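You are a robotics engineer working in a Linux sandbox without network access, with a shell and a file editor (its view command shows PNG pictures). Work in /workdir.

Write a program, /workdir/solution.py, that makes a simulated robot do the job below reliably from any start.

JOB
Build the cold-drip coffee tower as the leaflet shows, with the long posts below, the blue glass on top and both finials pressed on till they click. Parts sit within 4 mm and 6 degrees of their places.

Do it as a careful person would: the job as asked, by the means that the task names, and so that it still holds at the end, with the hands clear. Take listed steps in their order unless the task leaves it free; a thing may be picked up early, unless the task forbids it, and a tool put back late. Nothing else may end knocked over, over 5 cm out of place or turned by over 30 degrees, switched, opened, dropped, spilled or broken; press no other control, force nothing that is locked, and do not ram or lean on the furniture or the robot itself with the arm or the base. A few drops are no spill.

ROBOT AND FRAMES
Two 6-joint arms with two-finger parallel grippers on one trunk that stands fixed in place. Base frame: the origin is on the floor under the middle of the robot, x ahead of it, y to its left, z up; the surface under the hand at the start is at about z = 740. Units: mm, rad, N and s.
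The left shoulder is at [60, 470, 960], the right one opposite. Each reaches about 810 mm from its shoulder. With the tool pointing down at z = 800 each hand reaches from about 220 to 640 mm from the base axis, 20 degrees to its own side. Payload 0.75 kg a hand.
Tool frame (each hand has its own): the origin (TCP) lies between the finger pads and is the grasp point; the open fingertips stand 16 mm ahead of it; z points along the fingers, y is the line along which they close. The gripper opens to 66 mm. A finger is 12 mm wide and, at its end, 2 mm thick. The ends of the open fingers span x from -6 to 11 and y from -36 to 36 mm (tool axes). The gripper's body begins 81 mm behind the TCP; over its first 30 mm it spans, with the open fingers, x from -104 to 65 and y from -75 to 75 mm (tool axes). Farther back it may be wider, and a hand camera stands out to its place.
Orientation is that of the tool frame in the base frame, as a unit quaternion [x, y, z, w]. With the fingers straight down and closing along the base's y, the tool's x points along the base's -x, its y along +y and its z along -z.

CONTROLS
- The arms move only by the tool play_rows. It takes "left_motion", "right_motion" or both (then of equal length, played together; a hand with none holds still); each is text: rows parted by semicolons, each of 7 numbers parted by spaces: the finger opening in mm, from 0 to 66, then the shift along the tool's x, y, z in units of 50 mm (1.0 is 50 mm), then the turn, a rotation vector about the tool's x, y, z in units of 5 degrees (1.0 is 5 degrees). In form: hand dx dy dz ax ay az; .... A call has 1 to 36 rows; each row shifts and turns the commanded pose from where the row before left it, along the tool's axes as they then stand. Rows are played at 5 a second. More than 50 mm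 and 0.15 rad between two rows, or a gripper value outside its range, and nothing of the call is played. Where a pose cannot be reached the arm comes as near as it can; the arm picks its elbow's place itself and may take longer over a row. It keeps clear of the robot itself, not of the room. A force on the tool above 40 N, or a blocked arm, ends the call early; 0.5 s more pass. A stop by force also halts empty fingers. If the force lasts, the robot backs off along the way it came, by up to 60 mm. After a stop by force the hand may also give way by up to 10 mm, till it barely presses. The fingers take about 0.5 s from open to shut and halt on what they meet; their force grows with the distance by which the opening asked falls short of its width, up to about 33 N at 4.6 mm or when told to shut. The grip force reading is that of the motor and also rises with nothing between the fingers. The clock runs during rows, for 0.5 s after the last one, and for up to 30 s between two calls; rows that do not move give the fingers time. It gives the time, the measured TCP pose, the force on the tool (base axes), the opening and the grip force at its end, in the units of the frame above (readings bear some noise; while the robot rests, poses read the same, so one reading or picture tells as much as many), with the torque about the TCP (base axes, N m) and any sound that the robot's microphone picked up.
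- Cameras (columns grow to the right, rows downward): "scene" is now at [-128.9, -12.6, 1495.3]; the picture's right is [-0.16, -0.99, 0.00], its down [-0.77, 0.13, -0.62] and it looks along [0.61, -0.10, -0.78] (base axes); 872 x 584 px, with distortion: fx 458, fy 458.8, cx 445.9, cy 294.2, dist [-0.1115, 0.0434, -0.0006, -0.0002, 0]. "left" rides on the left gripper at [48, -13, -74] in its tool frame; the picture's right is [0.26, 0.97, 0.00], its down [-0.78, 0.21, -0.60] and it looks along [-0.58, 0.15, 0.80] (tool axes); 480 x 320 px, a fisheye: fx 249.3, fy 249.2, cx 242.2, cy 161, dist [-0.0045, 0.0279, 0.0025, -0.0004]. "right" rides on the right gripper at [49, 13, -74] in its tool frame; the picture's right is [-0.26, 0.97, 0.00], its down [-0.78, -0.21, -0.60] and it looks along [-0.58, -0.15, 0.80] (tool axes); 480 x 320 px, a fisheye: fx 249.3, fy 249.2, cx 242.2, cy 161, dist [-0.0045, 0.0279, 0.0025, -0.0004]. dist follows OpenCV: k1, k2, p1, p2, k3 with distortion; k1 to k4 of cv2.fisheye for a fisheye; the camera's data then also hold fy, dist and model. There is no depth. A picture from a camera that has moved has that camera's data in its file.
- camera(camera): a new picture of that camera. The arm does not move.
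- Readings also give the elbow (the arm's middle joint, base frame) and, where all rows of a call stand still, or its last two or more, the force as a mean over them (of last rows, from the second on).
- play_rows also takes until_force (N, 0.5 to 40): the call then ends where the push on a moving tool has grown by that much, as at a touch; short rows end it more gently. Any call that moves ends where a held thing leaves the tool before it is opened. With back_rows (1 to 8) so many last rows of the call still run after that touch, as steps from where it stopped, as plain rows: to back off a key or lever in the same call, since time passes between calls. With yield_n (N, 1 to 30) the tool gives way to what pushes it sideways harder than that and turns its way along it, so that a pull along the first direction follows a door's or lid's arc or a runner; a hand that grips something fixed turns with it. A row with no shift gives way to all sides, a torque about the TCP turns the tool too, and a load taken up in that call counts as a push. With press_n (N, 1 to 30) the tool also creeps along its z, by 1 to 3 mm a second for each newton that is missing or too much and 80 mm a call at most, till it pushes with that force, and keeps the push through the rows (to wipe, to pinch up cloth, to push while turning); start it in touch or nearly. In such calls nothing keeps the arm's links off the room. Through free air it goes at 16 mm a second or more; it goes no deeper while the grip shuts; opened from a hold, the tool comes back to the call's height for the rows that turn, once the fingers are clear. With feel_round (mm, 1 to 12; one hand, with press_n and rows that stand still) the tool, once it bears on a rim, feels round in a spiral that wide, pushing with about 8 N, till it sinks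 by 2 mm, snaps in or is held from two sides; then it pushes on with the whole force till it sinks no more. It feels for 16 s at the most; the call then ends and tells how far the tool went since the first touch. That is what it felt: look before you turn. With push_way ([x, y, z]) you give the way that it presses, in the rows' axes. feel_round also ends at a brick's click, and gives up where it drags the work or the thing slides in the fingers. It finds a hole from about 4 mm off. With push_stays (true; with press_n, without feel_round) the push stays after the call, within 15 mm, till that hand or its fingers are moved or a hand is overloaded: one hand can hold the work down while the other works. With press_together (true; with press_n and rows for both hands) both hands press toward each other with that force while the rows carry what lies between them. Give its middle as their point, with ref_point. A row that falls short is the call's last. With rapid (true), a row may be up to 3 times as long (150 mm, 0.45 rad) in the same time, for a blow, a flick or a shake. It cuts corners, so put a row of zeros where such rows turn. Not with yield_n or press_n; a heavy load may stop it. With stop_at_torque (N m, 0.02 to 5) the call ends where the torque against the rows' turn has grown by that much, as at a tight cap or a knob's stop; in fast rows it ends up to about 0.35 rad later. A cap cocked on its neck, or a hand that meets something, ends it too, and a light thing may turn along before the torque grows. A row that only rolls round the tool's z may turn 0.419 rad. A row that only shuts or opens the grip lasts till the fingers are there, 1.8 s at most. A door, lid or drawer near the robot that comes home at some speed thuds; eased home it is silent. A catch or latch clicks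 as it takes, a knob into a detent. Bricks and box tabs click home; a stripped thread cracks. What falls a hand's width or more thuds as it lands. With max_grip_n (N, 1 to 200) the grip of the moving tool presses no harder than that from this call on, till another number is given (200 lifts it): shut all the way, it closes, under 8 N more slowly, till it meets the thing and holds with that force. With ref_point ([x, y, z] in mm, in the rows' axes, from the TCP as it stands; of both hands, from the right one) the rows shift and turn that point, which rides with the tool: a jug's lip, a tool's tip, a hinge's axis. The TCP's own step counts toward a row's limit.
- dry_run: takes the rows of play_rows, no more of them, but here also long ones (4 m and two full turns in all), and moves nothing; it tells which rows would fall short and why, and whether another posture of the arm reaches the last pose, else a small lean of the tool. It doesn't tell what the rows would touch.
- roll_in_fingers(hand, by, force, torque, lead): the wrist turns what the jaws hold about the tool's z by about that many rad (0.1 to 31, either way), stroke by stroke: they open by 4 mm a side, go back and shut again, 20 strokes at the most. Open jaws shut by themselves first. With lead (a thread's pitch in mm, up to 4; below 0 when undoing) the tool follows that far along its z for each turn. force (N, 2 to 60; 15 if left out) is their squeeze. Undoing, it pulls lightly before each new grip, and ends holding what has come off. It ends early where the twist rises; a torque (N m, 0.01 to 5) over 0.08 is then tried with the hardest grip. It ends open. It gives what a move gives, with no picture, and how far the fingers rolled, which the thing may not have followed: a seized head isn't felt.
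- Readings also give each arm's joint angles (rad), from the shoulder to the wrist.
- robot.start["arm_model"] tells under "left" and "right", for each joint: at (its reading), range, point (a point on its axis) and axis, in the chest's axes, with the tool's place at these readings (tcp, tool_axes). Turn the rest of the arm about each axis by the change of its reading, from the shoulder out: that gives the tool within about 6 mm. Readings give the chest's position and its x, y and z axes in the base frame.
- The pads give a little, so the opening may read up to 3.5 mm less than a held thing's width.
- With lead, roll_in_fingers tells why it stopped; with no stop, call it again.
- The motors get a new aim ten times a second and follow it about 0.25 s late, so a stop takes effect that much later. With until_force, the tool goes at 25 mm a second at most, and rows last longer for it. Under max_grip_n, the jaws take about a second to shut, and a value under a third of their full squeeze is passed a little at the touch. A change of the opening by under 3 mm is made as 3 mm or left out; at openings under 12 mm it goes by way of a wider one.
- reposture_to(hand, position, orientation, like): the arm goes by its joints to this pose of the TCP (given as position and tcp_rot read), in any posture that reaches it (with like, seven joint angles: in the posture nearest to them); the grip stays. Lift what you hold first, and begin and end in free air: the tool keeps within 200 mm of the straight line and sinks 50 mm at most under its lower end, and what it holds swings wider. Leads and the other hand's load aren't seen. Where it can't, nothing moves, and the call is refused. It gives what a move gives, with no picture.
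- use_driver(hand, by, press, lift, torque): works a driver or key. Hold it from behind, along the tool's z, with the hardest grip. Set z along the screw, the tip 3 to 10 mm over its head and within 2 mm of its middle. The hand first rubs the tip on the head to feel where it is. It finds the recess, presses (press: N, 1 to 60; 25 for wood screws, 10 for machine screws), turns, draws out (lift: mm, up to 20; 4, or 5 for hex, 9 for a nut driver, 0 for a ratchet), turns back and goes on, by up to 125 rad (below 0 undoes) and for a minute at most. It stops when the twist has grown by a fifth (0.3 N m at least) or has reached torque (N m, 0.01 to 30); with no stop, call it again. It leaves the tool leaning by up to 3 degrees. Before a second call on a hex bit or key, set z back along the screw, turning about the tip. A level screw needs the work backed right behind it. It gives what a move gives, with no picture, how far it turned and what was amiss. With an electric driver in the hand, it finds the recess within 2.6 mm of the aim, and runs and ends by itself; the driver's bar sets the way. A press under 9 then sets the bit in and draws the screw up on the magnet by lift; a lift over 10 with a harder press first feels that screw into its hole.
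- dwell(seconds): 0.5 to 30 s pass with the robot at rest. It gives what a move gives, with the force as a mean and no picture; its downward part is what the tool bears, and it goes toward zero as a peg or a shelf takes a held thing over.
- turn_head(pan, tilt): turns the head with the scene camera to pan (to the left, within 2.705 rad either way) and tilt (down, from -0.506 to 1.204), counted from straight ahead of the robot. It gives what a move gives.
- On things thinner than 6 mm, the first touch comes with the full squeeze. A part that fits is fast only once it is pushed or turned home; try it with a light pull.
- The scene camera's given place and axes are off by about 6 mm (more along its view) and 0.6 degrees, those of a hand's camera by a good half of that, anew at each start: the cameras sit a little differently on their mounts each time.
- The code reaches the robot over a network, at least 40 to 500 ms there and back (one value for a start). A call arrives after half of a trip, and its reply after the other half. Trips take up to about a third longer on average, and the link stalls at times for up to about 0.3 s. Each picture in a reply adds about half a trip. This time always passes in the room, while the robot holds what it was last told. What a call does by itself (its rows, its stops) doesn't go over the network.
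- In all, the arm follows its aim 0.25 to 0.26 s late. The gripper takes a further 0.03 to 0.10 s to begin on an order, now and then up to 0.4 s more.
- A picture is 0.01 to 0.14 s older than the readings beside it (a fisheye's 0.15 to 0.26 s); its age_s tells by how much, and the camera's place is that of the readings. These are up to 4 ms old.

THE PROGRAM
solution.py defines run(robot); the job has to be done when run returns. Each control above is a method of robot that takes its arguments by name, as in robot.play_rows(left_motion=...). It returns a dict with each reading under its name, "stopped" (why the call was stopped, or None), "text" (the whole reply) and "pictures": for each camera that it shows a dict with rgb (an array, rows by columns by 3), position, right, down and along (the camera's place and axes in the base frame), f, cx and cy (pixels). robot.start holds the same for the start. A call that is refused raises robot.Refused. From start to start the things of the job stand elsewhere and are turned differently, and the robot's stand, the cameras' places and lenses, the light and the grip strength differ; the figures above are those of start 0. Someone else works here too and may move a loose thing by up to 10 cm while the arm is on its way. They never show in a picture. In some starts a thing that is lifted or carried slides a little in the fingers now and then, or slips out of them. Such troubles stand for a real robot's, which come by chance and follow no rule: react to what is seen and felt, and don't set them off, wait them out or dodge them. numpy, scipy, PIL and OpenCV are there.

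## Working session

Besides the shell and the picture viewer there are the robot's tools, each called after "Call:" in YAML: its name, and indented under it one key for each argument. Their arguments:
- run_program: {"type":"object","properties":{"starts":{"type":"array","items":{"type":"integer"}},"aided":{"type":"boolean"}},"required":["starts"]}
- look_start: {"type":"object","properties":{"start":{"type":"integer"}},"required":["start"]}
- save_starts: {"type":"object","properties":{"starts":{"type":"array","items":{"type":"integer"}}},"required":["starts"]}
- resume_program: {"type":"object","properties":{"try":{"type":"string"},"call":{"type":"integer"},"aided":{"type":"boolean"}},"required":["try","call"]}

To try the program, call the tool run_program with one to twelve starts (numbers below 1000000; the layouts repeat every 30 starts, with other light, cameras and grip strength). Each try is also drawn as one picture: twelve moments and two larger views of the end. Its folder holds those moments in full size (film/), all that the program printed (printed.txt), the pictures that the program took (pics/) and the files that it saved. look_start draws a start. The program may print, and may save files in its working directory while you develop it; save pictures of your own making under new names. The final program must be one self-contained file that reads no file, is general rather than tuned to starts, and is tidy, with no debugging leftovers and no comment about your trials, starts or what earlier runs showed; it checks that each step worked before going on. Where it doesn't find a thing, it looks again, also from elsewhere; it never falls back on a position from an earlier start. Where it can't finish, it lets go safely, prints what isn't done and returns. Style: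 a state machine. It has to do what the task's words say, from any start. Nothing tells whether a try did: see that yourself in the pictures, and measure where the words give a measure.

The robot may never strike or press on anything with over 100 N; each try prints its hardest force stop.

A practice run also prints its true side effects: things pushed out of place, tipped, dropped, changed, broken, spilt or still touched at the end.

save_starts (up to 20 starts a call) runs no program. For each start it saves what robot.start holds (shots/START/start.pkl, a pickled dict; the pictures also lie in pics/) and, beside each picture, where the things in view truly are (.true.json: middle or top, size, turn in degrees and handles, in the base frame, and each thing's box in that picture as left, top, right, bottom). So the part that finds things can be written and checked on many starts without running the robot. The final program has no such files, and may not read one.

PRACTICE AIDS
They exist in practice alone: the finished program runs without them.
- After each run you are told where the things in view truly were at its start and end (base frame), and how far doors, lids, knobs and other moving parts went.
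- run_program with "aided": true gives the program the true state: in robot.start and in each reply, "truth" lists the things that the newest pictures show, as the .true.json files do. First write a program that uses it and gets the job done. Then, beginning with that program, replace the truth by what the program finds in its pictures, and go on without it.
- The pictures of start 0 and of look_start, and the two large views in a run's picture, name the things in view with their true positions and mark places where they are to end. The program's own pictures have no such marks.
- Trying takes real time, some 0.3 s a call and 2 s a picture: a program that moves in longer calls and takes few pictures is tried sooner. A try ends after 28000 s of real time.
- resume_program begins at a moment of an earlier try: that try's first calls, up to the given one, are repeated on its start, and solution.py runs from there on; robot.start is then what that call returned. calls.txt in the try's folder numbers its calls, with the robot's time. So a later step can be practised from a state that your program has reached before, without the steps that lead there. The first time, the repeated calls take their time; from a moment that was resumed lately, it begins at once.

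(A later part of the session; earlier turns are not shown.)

```bash
cd /workdir && cat src/55_drive.py dev/tail.py dev/common.py
```

```text
# ---------------------------------------------------------------- moving

class Trouble(Exception):
    """A step went otherwise than planned."""


class Lag:
    """Learns by how much an arm's joints come to rest beside their aim.

    The unknowns: where the aim truly is (rows only move it), friction, its growth with a joint's load,
    sag under the arm's own weight, the mass in the hand, and a drifting rest.
    """

    AIM, LOAD, DRIFT = slice(0, 6), slice(19, 20), slice(20, 26)
    SAG = np.array([0, 2.6, 2.5, 17, 5, 0]) / 1000       # rad per N m

    def __init__(self, arm):
        self.arm, self.belief = arm, Belief()
        self.belief.slot(np.zeros(6))
        for means, sigmas in (((2.5, 4, 4, 3, 4.2, 5), (1, 2, 2, 1.2, 1.2, 1.2)), ((1.45, 1.5, 7), (0.5, 0.8, 3)),
                              (1000 * self.SAG[1:5], (0.6, 0.6, 4, 5)), ((0,), (0,)), ((0,) * 6, (1,) * 6)):
            slot = self.belief.slot(np.array(sigmas) / 1000)
            self.belief.mean[slot] = np.array(means) / 1000
        self.doubt_aim([2, 2, 9, 0.015, 0.015, 0.005])

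    def doubt_aim(self, sigmas):
        self.belief.loosen(self.AIM, sigmas, lever(self.arm.read_pose.p))

    def load(self, kilograms):
        self.belief.forget(self.LOAD)
        self.belief.mean[self.LOAD] = kilograms
        self.belief.loosen(self.LOAD, [kilograms])

    def rates(self, q, way):
        """How the joints' rest depends on the unknowns; way tells for each joint which way it last moved."""
        tool, points, axes = self.arm.ideal(q)
        masses = ((0.79, 0.33 * points[1] + 0.67 * points[2], 2), (0.85, 0.3 * points[2] + 0.7 * points[3], 3),
                  (0.7, (points[3] + tool.p) / 2, 6), (1.0, tool.p, 6))
        *links, load = (9.81e-3 * mass * (np.cross(UP, point - points) * axes).sum(1) * (np.arange(6) < joints)
                        for mass, point, joints in masses)
        weight, jacobian = sum(links), np.c_[np.cross(points, axes), axes].T
        scale = np.array([1, 1, 1, 500, 500, 500])[:, None]
        aim = np.linalg.pinv(jacobian * scale, rcond=0.02) * scale.T
        return np.c_[aim, -np.diag(way), -np.diag(way * np.abs(weight))[:, 1:4], np.diag(weight)[:, 1:5],
                     load * self.SAG, np.eye(6)]

    def aim_for(self, q, way):
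        return self.arm.ideal(q - self.rates(q, way) @ self.belief.mean)[0]

    def learn(self, q, way, travel):
        """Takes in how the arm missed q; gives the move that puts the aim as reckoned onto the true one."""
        belief, rates = self.belief, self.rates(q, way)
        belief.loosen(self.DRIFT, np.full(6, 0.0004 + 0.0015 * min(1, travel / 300)))
        noise = 0.0009 + 0.0015 * min(1, travel / 300) + 0.01 * (np.abs(way) < 1) + 0.05 * (abs(q[4]) < 0.2)
        gain = belief.cov @ rates.T @ np.linalg.inv(rates @ belief.cov @ rates.T + np.diag(noise ** 2))
        belief.mean += gain @ np.clip(self.arm.q - q, -0.04, 0.04)
        belief.cov -= gain @ rates @ belief.cov
        correction, belief.mean[self.AIM] = Pose().nudged(belief.mean[self.AIM]), 0
        return correction


class Servo:
    """Plays joint paths of one arm, leading each joint by what holds it back."""

    def __init__(self, robot, world, arm):
        self.robot, self.world, self.arm = robot, world, arm
        self.aim, self.lag, self.way = arm.read_pose, Lag(arm), np.zeros(6)
        self.grip = min(WIDE, arm.opening)
        self.reply = {}

    def send(self, poses, **options):
        """Plays commanded poses."""
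        for first in range(0, len(poses), 36):
            rows = []
            for pose in poses[first:first + 36]:
                step = self.aim.inverse() * pose
                rows.append(" ".join(f"{v:.4f}" for v in (self.grip, *step.p / 50, *turn_vector(step.R) / (5 * DEGREE))))
                self.aim = pose
            self.reply = self.robot.play_rows(**{self.arm.name + "_motion": ";".join(rows)}, **options)
            self.world.read(self.reply, self.arm)
            halt = self.reply.get("stopped") or next((key for key in self.reply if "out of reach" in key), None)
            if halt or options.keys() & {"press_n", "yield_n"}:
                self.aim, self.way = self.arm.read_pose, np.zeros(6)
                self.lag.doubt_aim(anyhow(8, 0.02))
            if halt:
                raise Trouble(f"the {self.arm.name} arm stopped: {halt}")

    def follow(self, postures, stride=40.0, learn=True, still=1, **options):
        """Goes through the postures, easing in and out; stride gives the millimetres a row, maybe by posture."""
        path = [self.arm.q]
        for q in postures:
            path.extend(np.linspace(path[-1], q, 2 + int(np.abs(q - path[-1]).max() / 0.03))[1:])
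        path = np.array(path)
        tools = [self.arm.ideal(q)[0] for q in path]
        stride = np.array([stride(q) for q in path[1:]]) if callable(stride) else stride
        steps = np.abs([a.twist_to(b) for a, b in zip(tools, tools[1:])])
        rows = np.r_[0, np.cumsum(np.max([np.linalg.norm(steps[:, :3], axis=1) / stride,
                                          np.linalg.norm(steps[:, 3:], axis=1) / np.minimum(stride / 250, 0.13),
                                          np.abs(np.diff(path, axis=0)).max(1) / 0.2], 0) + 1e-9)]
        pace = np.ones(int(rows[-1] + 1.9) + (rows[-1] > 4))
        pace[[0, -1]] = 0.5
        poses, last = [], path[0]
        for mark in np.cumsum(pace) / pace.sum() * rows[-1]:
            q = np.array([np.interp(mark, rows, joint) for joint in path.T])
            self.way = np.clip(self.way + (q - last) / 0.0008, -1, 1)
            poses.append(self.lag.aim_for(q, self.way))
            last = q
        self.send(within_limits(self.aim, poses) + poses[-1:] * still, **options)
        if learn:
            self.aim = self.lag.learn(last, self.way, span(path[0], last)) * self.aim

    def line(self, *targets, **options):
        """Takes the tool along straight lines through the target poses."""
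        postures, pose = [self.arm.q], self.arm.pose
        for target in targets:
            twist = pose.twist_to(target)
            for t in np.linspace(0, 1, 2 + int(length(twist[:3]) / 8 + length(twist[3:]) / 0.05))[1:]:
                postures.append(self.arm.joints(pose.nudged(t * twist), postures[-1]))
                if postures[-1] is None:
                    raise Trouble(f"the {self.arm.name} arm cannot reach along its way")
            pose = target
        self.follow(postures[1:], **options)

    def fingers(self, opening, **options):
        self.grip = opening
        self.send([self.aim] * 2, **options)


def within_limits(start, poses):
    """The poses with others put between them where one row could not bridge the gap."""
    result = []
    for pose in poses:
        twist = start.twist_to(pose)
        count = 1 + int(max(length(twist[:3]) / 49, length(twist[3:]) / 0.147))
        result += [start.nudged(twist * k / count) for k in range(1, count)] + [pose]
        start = pose
    return result

# ======== development only
import pickle,time,os,traceback
np.set_printoptions(precision=1,suppress=True,linewidth=200)
OUT=open('out.txt','w')
def say(*a): _print(*a,file=OUT,flush=True)
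_print=print
def print(*a): _print(*a);say('##',*a)
class Proxy:
    def __init__(s,robot):
        s.robot=robot;s.start=robot.start;s.Refused=robot.Refused;s.n=0;s.truth=None;s.clock=0;s.last=None
    def __getattr__(s,name):
        def call(**k):
            r=getattr(s.robot,name)(**k);s.n+=1
            if r.get('truth') is not None: s.truth=r['truth']
            s.clock=r.get('clock',s.clock)
            if name!='camera': s.last=r
            ex={a:v for a,v in r.items() if not a.startswith(('left_','right_','chest','head','text','truth','pictures','clock','stops so','taken')) and 'allow' not in a and v is not None}
            if ex: say('   extra',s.n,ex)
            return r
        return call
def state_of(j):
    w=j.world;B=w.parts+w.arms;ix=lambda b:None if b is None else B.index(b);pr=lambda p:None if p is None else (p.p,p.R)
    return dict(mean=w.belief.mean.copy(),cov=w.belief.cov.copy(),parts=[(pr(p.anchor),ix(p.carrier)) for p in w.parts],
        arms=[(a.q,a.opening,ix(a.held),a.calibrated,pr(a.camera.mount),a.camera.white) for a in w.arms],head=(pr(w.head.given),w.head.white),floor=w.floor,
        built=[ix(p) for p in j.tower.built],servos=[(pr(v.aim),v.grip,v.way,(v.lag.belief.mean.copy(),v.lag.belief.cov.copy())) for v in j.servos.values()],
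        job=(ix(j.part),ix(j.arm),j.hold and HOLDS[j.part.kind].index(j.hold),pr(j.stop),pr(j.spin),j.side))
def restore(j,S):
    w=j.world;B=w.parts+w.arms;ob=lambda i:None if i is None else B[i];po=lambda p:None if p is None else Pose(*p)
    w.belief.mean,w.belief.cov=S['mean'].copy(),S['cov'].copy();w.floor=S['floor']
    for p,(a,c) in zip(w.parts,S['parts']): p.anchor,p.carrier=po(a),ob(c)
    for a,(q,o,h,c,m,wh) in zip(w.arms,S['arms']): a.q,a.opening,a.held,a.calibrated,a.camera.mount,a.camera.white=q,o,ob(h),c,po(m),wh
    w.head.given,w.head.white=po(S['head'][0]),S['head'][1];j.tower.built=[ob(i) for i in S['built']]
    for v,(a,g,way,lead) in zip(j.servos.values(),S['servos']): v.aim,v.grip,v.way,(v.lag.belief.mean,v.lag.belief.cov)=po(a),g,way,lead
    p,a,h,st,sp,j.side=S['job'];j.part,j.arm,j.stop,j.spin=ob(p),ob(a),po(st),po(sp);j.hold=None if h is None else HOLDS[j.part.kind][h]
    if 'backdrop' in S: w.backdrop,w.bare_table=S['backdrop'],S['bare']
def keep(name,obj):
    os.makedirs('dump',exist_ok=True);pickle.dump(obj,open('dump/'+name+'.pkl','wb'))
STATES='survey take_stock comb look_ahead choose approach grasp carry set_down align insert withdraw press release inspect recover finish'.split()
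_follow=Servo.follow
def follow(s,postures,*a,**k):
    try: _follow(s,postures,*a,**k)
    finally:
        want=s.arm.tool(postures[-1]);r=s.reply;h=s.arm.name
        say('   %d %.0fs mv %s to %s err %s dq %s F %s w %.1f g %.0f'%(s.robot.n,s.robot.clock,h[0].upper(),want.p.round(),s.arm.pose.p-want.p,((s.arm.q-postures[-1])*1e3).round().astype(int),np.round(r.get(h+'_wrist_force',0)).astype(int),s.arm.opening,s.arm.squeeze))
Servo.follow=follow
class Dev(Job):
    def __init__(s,robot):
        super().__init__(robot)
        for n in STATES+[n for n in MORE if hasattr(s,n)]:
            if hasattr(s,n): setattr(s,n,s.wrap(n,getattr(s,n)))
    def wrap(s,n,f):
        def g():
            if len(s.tower.built)>=STOP_AT and n=='take_stock': return None
            info=''
            if n=='approach': info='%s %s pitch %.0f w %.0f side %s stop %s at %s'%(s.part.kind,s.arm.name,np.degrees(np.arccos(-s.hold.tool.R[2,2])),s.hold.width,s.side,s.stop and s.stop.p,s.part.pose.p)
            say('%s [%d] call %d t %.0f real %.0f %s'%(n.upper(),len(s.tower.built),s.robot.n,s.robot.clock,time.time()-T0,info))
            keep('s%03d_%s'%(s.robot.n,n),dict(state_of(s),backdrop=s.world.backdrop,bare=s.world.bare_table))
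            r=f()
            if n=='survey':
                for a in s.world.arms: say('  ',a.name,'offsets',s.world.belief.mean[a.offsets]*1e3,'pad',a.pad)
                say('  ',[(p.kind[:5],p.pose.p[:2].round().tolist()) if p.known else p.kind for p in s.world.parts])
            if n=='inspect': say('   seated',s.part.kind,s.part.local.p-s.tower_place.p,'lean %.1f'%np.degrees(s.part.local.lean))
            return r
        return g
    def let_go(s,*a,**k):
        s.tower_place=s.tower.place(s.side or 0);return super().let_go(*a,**k)
    def snap(s,cam):
        S=state_of(s);v=super().snap(cam);keep('v%03d'%s.robot.n,dict(S,cam=cam.name,truth=s.robot.truth));return v
    def look(s,cam,*a,**k):
        v,sh=super().look(cam,*a,**k);n=s.robot.n;p=s.part;t=''
        if p is not None and p.known:
            t='%s %d'%(p.kind[:5],100*sh.get(p,-.01))
            if p.carrier in s.world.arms and s.spin is not None and len(s.tower.built)<13:
                g=s.goal();M=p.motion()-s.world.base.motion();M=lever(-p.pose.p)@M;sg=np.sqrt(np.diag(M@s.world.belief.cov@M.T))
                t+=' off %s (%.1f) sig %s lean %.1f inhand %s'%(p.pose.p-g.p,offset_of(p,p.pose,g)[0],sg[:3],np.degrees(p.pose.lean),(p.local*s.hold.tool).p if p.kind=='bridge' else p.local.out((0,0,STYLES[p.kind].height))-s.arm.pad)
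            T=[u for u in s.robot.truth or [] if NAMES.get(u['name'])==p.kind]
            if T:
                c=p.pose.out(p.shape.middle);u=min(T,key=lambda u:length(u['centre']-c));t+=' | err %s tilt %s'%(c-u['centre'],u['tilt'])
        bad={b:x for b,x in sh.items() if x<.6}
        say('   %d look %s %s | mean %d of %d %s'%(n,cam.name[0].upper(),t,100*np.mean(list(sh.values()) or [0]),len(sh),fmt(bad)))
        if OVERLAYS: os.makedirs('ov',exist_ok=True);cv2.imwrite('ov/%03d.jpg'%n,overlay(s.world,v,cam,1 if cam.name=='scene' else 2,str(n)),[1,88])
        return v,sh
MORE=[];STOP_AT=99;OVERLAYS=True;RESUME=None;T0=time.time()
def run(robot):
    try:
        p=Proxy(robot)
        if RESUME:
            d,name=RESUME;p.start=pickle.load(open('/workdir/runs/%s/dump/start.pkl'%d,'rb'));j=Dev(p);p.n=int(name[1:4]);restore(j,pickle.load(open('/workdir/runs/%s/dump/%s.pkl'%(d,name),'rb')))
            j.survey=getattr(j,name[5:])
        else: j=Dev(p)
        keep('start',p.start);j.run()
    except Exception: say(traceback.format_exc());raise
    say('END real %.0f'%(time.time()-T0),os.getcwd(),os.path.exists('/workdir/src'))
np.set_printoptions(precision=2,suppress=True,linewidth=200)
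NAMES={'iron tower base':'base','long post':'long post','short post':'short post','wooden bridge':'bridge','small carafe':'carafe','amber brewing glass':'amber glass','stemmed filter':'filter','blue water glass':'blue glass','wooden lid':'lid','brass finial':'finial','peg board':'board'}
def overlay(w,view,cam,sc=2,text=''):
    o=w.outlines(view,cam,w.bodies());res,q=o.search(view,2) if len(o.owner) else ([],[])
    im=cv2.resize(np.clip(255*(view.rgb[...,::-1]/255)**.8,0,255).astype(np.uint8),None,fx=sc,fy=sc,interpolation=cv2.INTER_CUBIC)
    for i,p in enumerate(o.pixels):
        c=(0,255,0) if abs(res[i])<1.1 and q[i]>.2 else (0,0,255)
        cv2.circle(im,tuple(np.rint(((p+.5)*sc-.5)*4).astype(int)),3,c,-1,cv2.LINE_AA,2)
    if cam.name!='scene': im=im[::-1,::-1].copy()
    cv2.putText(im,text,(3,14),0,.5,(255,0,255),1)
    return im
def fmt(sh): return ' '.join('%s:%d'%(b.kind[:5].replace(' ',''),v*100) for b,v in sh.items())
```

```bash
cd /workdir && cat src/60_job.py
```

```text
# ---------------------------------------------------------------- the tower

LOWER = PLATE + 135 - TENON                # underside of the lower bridge, above the table
UPPER = LOWER + BRIDGE + 95 - TENON        # underside of the upper bridge
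STEPS = (("carafe", PLATE), ("long post", PLATE), ("long post", PLATE), ("bridge", LOWER),
         ("amber glass", LOWER + BRIDGE - FOOT), ("filter", LOWER + BRIDGE - FOOT + 3),
         ("short post", LOWER + BRIDGE), ("short post", LOWER + BRIDGE), ("bridge", UPPER),
         ("finial", UPPER + BRIDGE), ("finial", UPPER + BRIDGE),
         ("blue glass", UPPER + BRIDGE - FOOT), ("lid", UPPER + BRIDGE - FOOT + 72.1))
PAIRED = ("long post", "short post", "finial")


class Tower:
    """The parts that stand on the base, in the leaflet's order, and the seat of the next one."""

    def __init__(self, base):
        self.base, self.built = base, []

    @property
    def kind(self):
        return STEPS[len(self.built)][0]

    def open_sides(self):
        if self.kind not in PAIRED:
            return [0]
        return [side for side in (-1, 1) if not any(part.kind == self.kind and part.local.p[0] * side > 0
                                                    for part in self.built)]

    def place(self, side):
        """The next part's place by the leaflet, in the base's frame."""
        return Pose((side * SPAN, 0, STEPS[len(self.built)][1]))

    def outlook(self, kind, loose):
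        """How things will stand when the last part of a kind has its turn, and a seat of that kind."""
        kinds = [step[0] for step in STEPS]
        last = max(number for number, other in enumerate(kinds) if other == kind)
        poses = [self.base.pose * Pose((SPAN * (other in PAIRED) * (-1) ** number, 0, height))
                 for number, (other, height) in enumerate(STEPS)]
        added = [poses[number].out(SHAPES[kinds[number]].skin) for number in range(len(self.built), last)]
        gone = [part for part in loose if part.kind in STYLES and part.kind not in kinds[last:]]
        return Outlook(gone, np.vstack(added + [np.zeros((0, 3))])), poses[last]

    def seat(self, side):
        """The next part's pose that suits the parts below it, as they stand."""
        seat = self.place(side)
        posts = sorted([part for part in self.built if "post" in part.kind and part.kind != self.kind][-2:],
                       key=lambda part: part.local.p[0])
        tips = [part.local.out(part.shape.high * UP) for part in posts]
        if self.kind == "bridge":
            seat.p[:2], span = (tips[0] + tips[1])[:2] / 2, tips[1] - tips[0]
            seat.R = about_z(np.arctan2(span[1], span[0]))
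        elif self.kind in ("short post", "finial"):
            seat.p[:2] = tips[side > 0][:2]
        elif tips:
            seat.p[:2] = [part for part in self.built if part.kind not in PAIRED][-1].local.p[:2]
        return self.base.pose * seat


def offset_of(part, pose, seat):
    """How far a part at this pose lies beside the seat (a bridge at its worse hole), and how far above it."""
    if part.kind != "bridge":
        return length((pose.p - seat.p)[:2]), pose.p[2] - seat.p[2]
    holes = np.array([[-SPAN, 0, 0], [SPAN, 0, 0]])
    misses = pose.out(holes) - seat.out(holes * np.sign(pose.R[:, 0] @ seat.R[:, 0]))
    return np.linalg.norm(misses[:, :2], axis=1).max(), misses[:, 2].max()


# ---------------------------------------------------------------- the job

IN_HAND = np.array([1.5, 0.4, 1.5, 0.015, 0.05, 0.015])      # how a part may settle in the fingers
SEATED = np.array([0.8, 0.8, 1.5, 0.012, 0.012, 0.006])      # how a part may settle on its seat
SETBACKS = 8                                                  # troubles with one part before the job is given up


class Job:
    """The state machine: each state is a method that does its work and returns the next state."""

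    def __init__(self, robot):
        self.robot = robot
        self.world = World(robot.start)
        self.planner = Planner(self.world)
        self.tower = Tower(self.world.base)
        self.servos = {arm: Servo(robot, self.world, arm) for arm in self.world.arms}
        self.part = self.arm = self.hold = self.stop = self.spin = self.side = None
        self.setbacks = self.tries = 0

    def run(self):
        state = self.survey
        while state:
            try:
                state = state()
            except (Trouble, self.robot.Refused) as trouble:
                print("trouble:", trouble)
                self.setbacks += 1
                state = None if self.setbacks > SETBACKS else self.recover

    # ------------------------------------------------------------ states

    def survey(self):
        """Finds the parts with the head's camera, then lets each hand find its own true place among them."""
        world = self.world
        self.robot.turn_head(pan=-0.1, tilt=0.88)
        for arm in world.arms:
            self.park(arm)
        view = self.snap(world.head)
        self.search(view, world.head)
        world.fit(view, world.head)
        world.map_table(view)
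        for arm in world.arms:
            near = np.array([260, -200.0 * arm.side, TABLE])
            for target, distance, pitch in ((near + (170, 0, 0), 330, 0), (near, 240, 0), (self.centre(), 220, 40)):
                self.view_from(arm, target[None], distance, pitch * DEGREE)
                self.search(self.look(arm.camera)[0], arm.camera)
            arm.calibrated = True
            self.park(arm)
        return self.take_stock

    def take_stock(self):
        """Checks that the loose parts are where they were, and finds those that are not."""
        world = self.world
        if len(self.tower.built) == len(STEPS):
            return self.finish
        view, shares = self.look(world.head)
        self.search(view, world.head, [part for part in self.loose() if shares.get(part, 1) < AGREES])
        return self.look_ahead if all(part.known for part in world.parts) else self.comb

    def comb(self):
        """Looks for missing parts with the hands' cameras, strip by strip."""
        for x, y in ((x, y) for x in (220, 420, 600) for y in (-450, -280, -110, 60, 230, 400)):
            if all(part.known for part in self.world.parts):
                return self.look_ahead
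            arm = self.world.arms[y < 0]
            if self.view_from(arm, np.array([[x, y, TABLE]]), 230, 0):
                self.search(self.look(arm.camera)[0], arm.camera)
        raise Trouble("cannot find the " + ", ".join(part.kind for part in self.world.parts if not part.known))

    def look_ahead(self):
        """Moves aside a part that the growing tower would bar from the hands."""
        planner, tower = self.planner, self.tower
        for part in self.loose():
            if part.kind in STYLES and length((part.pose.p - tower.base.pose.p)[:2]) < 260:
                outlook, seat = tower.outlook(part.kind, self.loose())
                later = min(planner.takings(part, outlook).values(), default=99)
                takings = planner.takings(part) if later > RELAY else {}
                if min(takings.values(), default=99) < later - RELAY:
                    plan = planner.shunt(part, takings, planner.settings(part, seat, outlook), outlook)
                    if plan:
                        _, self.part, self.arm, self.hold, self.stop = plan
                        return self.approach
        return self.choose

    def choose(self):
        """Picks the part, arm and hold for the next step; of two seats the harder one comes first."""
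        planner, tower, options = self.planner, self.tower, []
        takings = {part: planner.takings(part) for part in self.loose() if part.kind == tower.kind}
        for side in tower.open_sides():
            settings = planner.settings(next(iter(takings)), tower.seat(side))
            plans = [plan for part in takings if (plan := planner.transfer(part, takings[part], settings))]
            if plans:
                options.append((min(settings.values()), min(plans, key=lambda plan: plan.cost), side))
        if not options:
            raise Trouble(f"no way to bring the {tower.kind} to its seat")
        _, (_, self.part, self.arm, self.hold, self.stop), self.side = max(options, key=lambda option: option[0])
        return self.approach

    def approach(self):
        """Brings the open fingers round the part, looking at it on the way."""
        part, arm, hold, servo = self.part, self.arm, self.hold, self.servos[self.arm]
        stance = self.planner.taking(self.planner.room(arm, part), part, hold)
        self.travel(arm, stance.postures[1], hold.opening, stance.postures)
        for back in (25, 0):
            view, shares = self.look(arm.camera)
            if shares.get(part, 0) < AGREES:
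                self.search(view, arm.camera, [part])
                raise Trouble(f"the {part.kind} is not where it was")
            target = hold.beside(part.pose * stance.spin * hold.tool, back)
            servo.line(target, stride=14)
        if length(target.p - arm.pose.p) > 1.5:
            servo.line(target, stride=5)
        return self.grasp

    def grasp(self):
        """Shuts the fingers, lifts the part straight up and sees how it lies in them."""
        part, arm, servo = self.part, self.arm, self.servos[self.arm]
        servo.fingers(0)
        if not self.holding():
            raise Trouble(f"the fingers missed the {part.kind}")
        if part.carrier:
            part.carrier.loosen(on_table(1, 0.01))
        rise = lift_of(part)
        part.put(centred(arm.pose.inverse() * part.pose, arm.pad, part.kind), IN_HAND, arm)
        arm.held = part
        servo.lag.load(STYLES[part.kind].mass)
        servo.line(arm.pose.shifted(rise * UP), stride=9)
        self.watch(arm)
        return self.carry

    def carry(self):
        """Brings the part above its seat, with the other hand's camera watching from the side."""
        part, arm, hold, observer = self.part, self.arm, self.hold, self.world.other(self.arm)
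        stance = self.planner.setting(self.planner.room(arm, part), part, hold, self.goal(), self.entry(),
                                      part.local.inverse())
        if not stance:
            raise Trouble(f"the {part.kind} cannot be set down as it is held")
        self.spin, self.tries = stance.spin, 0
        posted = not self.stop and self.post(observer, stance.postures)
        posted &= not self.travel(arm, stance.postures[1], 0, stance.postures)
        part.loosen(IN_HAND)
        if not self.stop and not posted:
            self.post(observer, stance.postures)
        return self.set_down if self.stop else self.align

    def set_down(self):
        """Stands the part on the table."""
        for height in (6, -1):
            self.watch(self.arm)
            self.servos[self.arm].line(self.tool_at(height), stride=7, learn=height > 0)
        self.let_go(Pose(self.stop.p + (self.part.pose.p - self.stop.p) * (1, 1, 0), (self.stop * self.spin).R),
                    on_table(2, 0.02), None)
        return self.take_stock

    def align(self):
        """Lowers the part to just above the first touch, until it is true to its seat."""
        servo, style = self.servos[self.arm], STYLES[self.part.kind]
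        self.watch(*self.world.arms)
        for gap in (11, 4, 3, 4, 3):
            servo.line(self.tool_at(style.entry + gap), stride=6, still=2)
            self.watch(*self.world.arms)
            if gap < 5 and offset_of(self.part, self.part.pose, self.goal())[0] < style.play:
                break
        return self.insert

    def insert(self):
        """Tries the part a little way into its seat, and if it goes, all the way."""
        part, servo, entry = self.part, self.servos[self.arm], self.entry()
        for height in (max(entry - 7, 0), -1):
            servo.line(self.tool_at(height), stride=4, learn=False, still=2)
            self.jostle()
            self.watch(*self.world.arms)
            if offset_of(part, part.pose, self.goal())[1] > height + 3.5:
                return self.withdraw
        return self.press if part.kind == "finial" else self.release

    def withdraw(self):
        """Lifts a part that has not gone in, for another try."""
        self.tries += 1
        if self.tries > 5:
            raise Trouble(f"the {self.part.kind} does not go in")
        self.servos[self.arm].line(self.arm.pose.shifted(
            (self.entry() + 12 - offset_of(self.part, self.part.pose, self.goal())[1]) * UP), stride=6, learn=False)
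        self.jostle()
        return self.align

    def press(self):
        """Presses a finial home until it clicks."""
        return self.release

    def release(self):
        self.let_go(self.tower.place(self.side) * self.spin, SEATED, self.world.base)
        return self.inspect

    def inspect(self):
        """Checks with both hands' cameras that the part sits in its place."""
        part = self.part
        share = max(self.look(arm.camera)[1].get(part, 0) for arm in self.world.arms)
        beside, above = offset_of(part, part.local, self.tower.place(self.side))
        if share < AGREES or np.hypot(beside, above) > 3.5 or part.local.lean > 5 * DEGREE:
            raise Trouble(f"the {part.kind} does not sit in its place")
        self.tower.built.append(part)
        self.setbacks = 0
        return self.take_stock

    def recover(self):
        return None

    def finish(self):
        for arm in self.world.arms:
            self.park(arm)
        print("the tower is built")

    # ------------------------------------------------------------ looking

    def snap(self, camera):
        return self.world.open_view(camera, self.robot.camera(camera=camera.name)["pictures"][camera.name])

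    def look(self, camera):
        view = self.snap(camera)
        return view, self.world.fit(view, camera)

    def search(self, view, camera, doubted=()):
        """Searches a view for the parts that are missing or doubted."""
        world = self.world
        for part in world.parts:
            if part.anchor is None or part in doubted:
                if world.find(part, view, camera, standing(part.kind)):
                    world.fit(view, camera, world.group(part))

    def watch(self, *arms):
        """Looks at the held part, the holding hand first."""
        shares = [self.look(arm.camera)[1].get(self.part, 0) for arm in sorted(arms, key=lambda arm: not arm.held)]
        if not self.holding():
            raise Trouble(f"the {self.part.kind} has left the fingers")
        if max(shares) < AGREES:
            raise Trouble(f"the {self.part.kind} is not seen in the fingers")

    def view_from(self, arm, points, distance, pitch, across=None, busy=()):
        """Takes the arm to where its camera sees the points, clear of the busy postures of the other arm."""
        other = self.world.other(arm)
        for balls in (np.vstack([other.balls(q, WIDE) for q in (other.q, *busy)]), None):
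            for goal in self.planner.viewpoints(Room(self.world, arm, other=balls), points, distance, pitch, across)[:3]:
                if self.go(arm, goal, WIDE):
                    return True
            if busy:
                break
            self.park(other)
        return False

    def post(self, observer, busy):
        """Sets the other hand to watch the joint that is being made, across the holding hand's own view."""
        seat = self.goal().shifted(self.entry() * UP)
        points = seat.out([(x, 0, z) for z in (-5, 15) for x in ((-SPAN, SPAN) if self.part.kind == "bridge" else (0,))])
        across = seat.p - (self.arm.tool(busy[0]) * self.arm.camera.local).p
        return self.view_from(observer, points, 190 if self.part.kind == "bridge" else 150, 35 * DEGREE, across, busy)

    # ------------------------------------------------------------ moving

    def go(self, arm, goal, opening):
        """Takes the arm to a posture if there is a free way, slowly where it is narrow."""
        room = Room(self.world, arm, self.part if arm is self.arm else None)
        width = arm.opening if arm.held else max(opening, arm.opening)
        way = room.route(goal, width, self.world.random)
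        if way:
            self.servos[arm].grip = opening
            self.servos[arm].follow(way, lambda q: np.clip(8 + room.clearance(q, width, True), 14, 45), still=2)
        return bool(way)

    def travel(self, arm, goal, opening, busy=()):
        """Takes the arm to a posture; tells whether the other arm had to make way, for it or for the busy postures."""
        other = self.world.other(arm)
        mine, theirs = np.vstack([arm.balls(q, WIDE) for q in (goal, *busy)]), other.balls(other.q, other.opening)
        apart = np.linalg.norm(mine[:, None, :3] - theirs[:, :3], axis=2) - mine[:, 3:] - theirs[:, 3]
        if apart.min() > 22 and self.go(arm, goal, opening):
            return False
        self.park(other)
        if not self.go(arm, goal, opening):
            raise Trouble(f"no free way for the {arm.name} arm")
        return True

    def park(self, arm):
        point = np.array([230, -520.0 * arm.side, 1020])
        goal = arm.joints(Pose(point, heading(arm.bearing(point), 0)))
        if np.abs(goal - arm.q).max() > 0.1 and not self.go(arm, goal, WIDE):
            raise Trouble(f"no free way back for the {arm.name} arm")

    def let_go(self, pose, sigmas, carrier):
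        """Opens the fingers and draws the hand back from the part, which is then believed at this pose."""
        arm, servo = self.arm, self.servos[self.arm]
        servo.fingers(self.hold.opening)
        arm.held = None
        servo.lag.load(0)
        self.part.put(pose, sigmas, carrier)
        servo.line(self.hold.beside(arm.pose, APPROACH), stride=14, still=2)

    # ------------------------------------------------------------ reckoning

    def loose(self):
        return [part for part in self.world.parts if part not in self.tower.built]

    def centre(self):
        return self.world.base.pose.p if self.world.base.known else np.array([480.0, -60.0, TABLE])

    def goal(self):
        return self.stop or self.tower.seat(self.side)

    def entry(self):
        return 0.0 if self.stop else STYLES[self.part.kind].entry

    def tool_at(self, height):
        """The tool's pose that has the held part this far above its goal."""
        return (self.goal() * self.spin * self.part.local.inverse()).shifted(height * UP)

    def holding(self):
        return -8 < self.arm.opening - self.hold.width < 4

    def jostle(self):
        """Allows for what a touch may have done to the held part and to the tower."""
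        self.part.loosen(IN_HAND * 0.7)
        self.world.base.loosen(on_table(0.3, 0.002))
        for part in self.tower.built:
            part.loosen(SEATED * (0.2, 0.2, 0, 0.2, 0.2, 0.2))


def centred(pose, pad, kind):
    """A part's pose in the tool frame once the fingers have drawn it square between them."""
    axes = pose.R[:, [2, 0] if kind == "bridge" else [2]].T
    twist = np.zeros(6)
    for axis in axes:
        if abs(axis[1]) < 0.2:
            twist[3:] -= axis[1] * unit(np.cross(axis, (0, 1, 0)))
    pose = Pose(pad).nudged(twist) * Pose(-pad) * pose
    return pose if kind == "bridge" else pose.shifted((0, pad[1] - pose.p[1], 0))


def run(robot):
    Job(robot).run()
```

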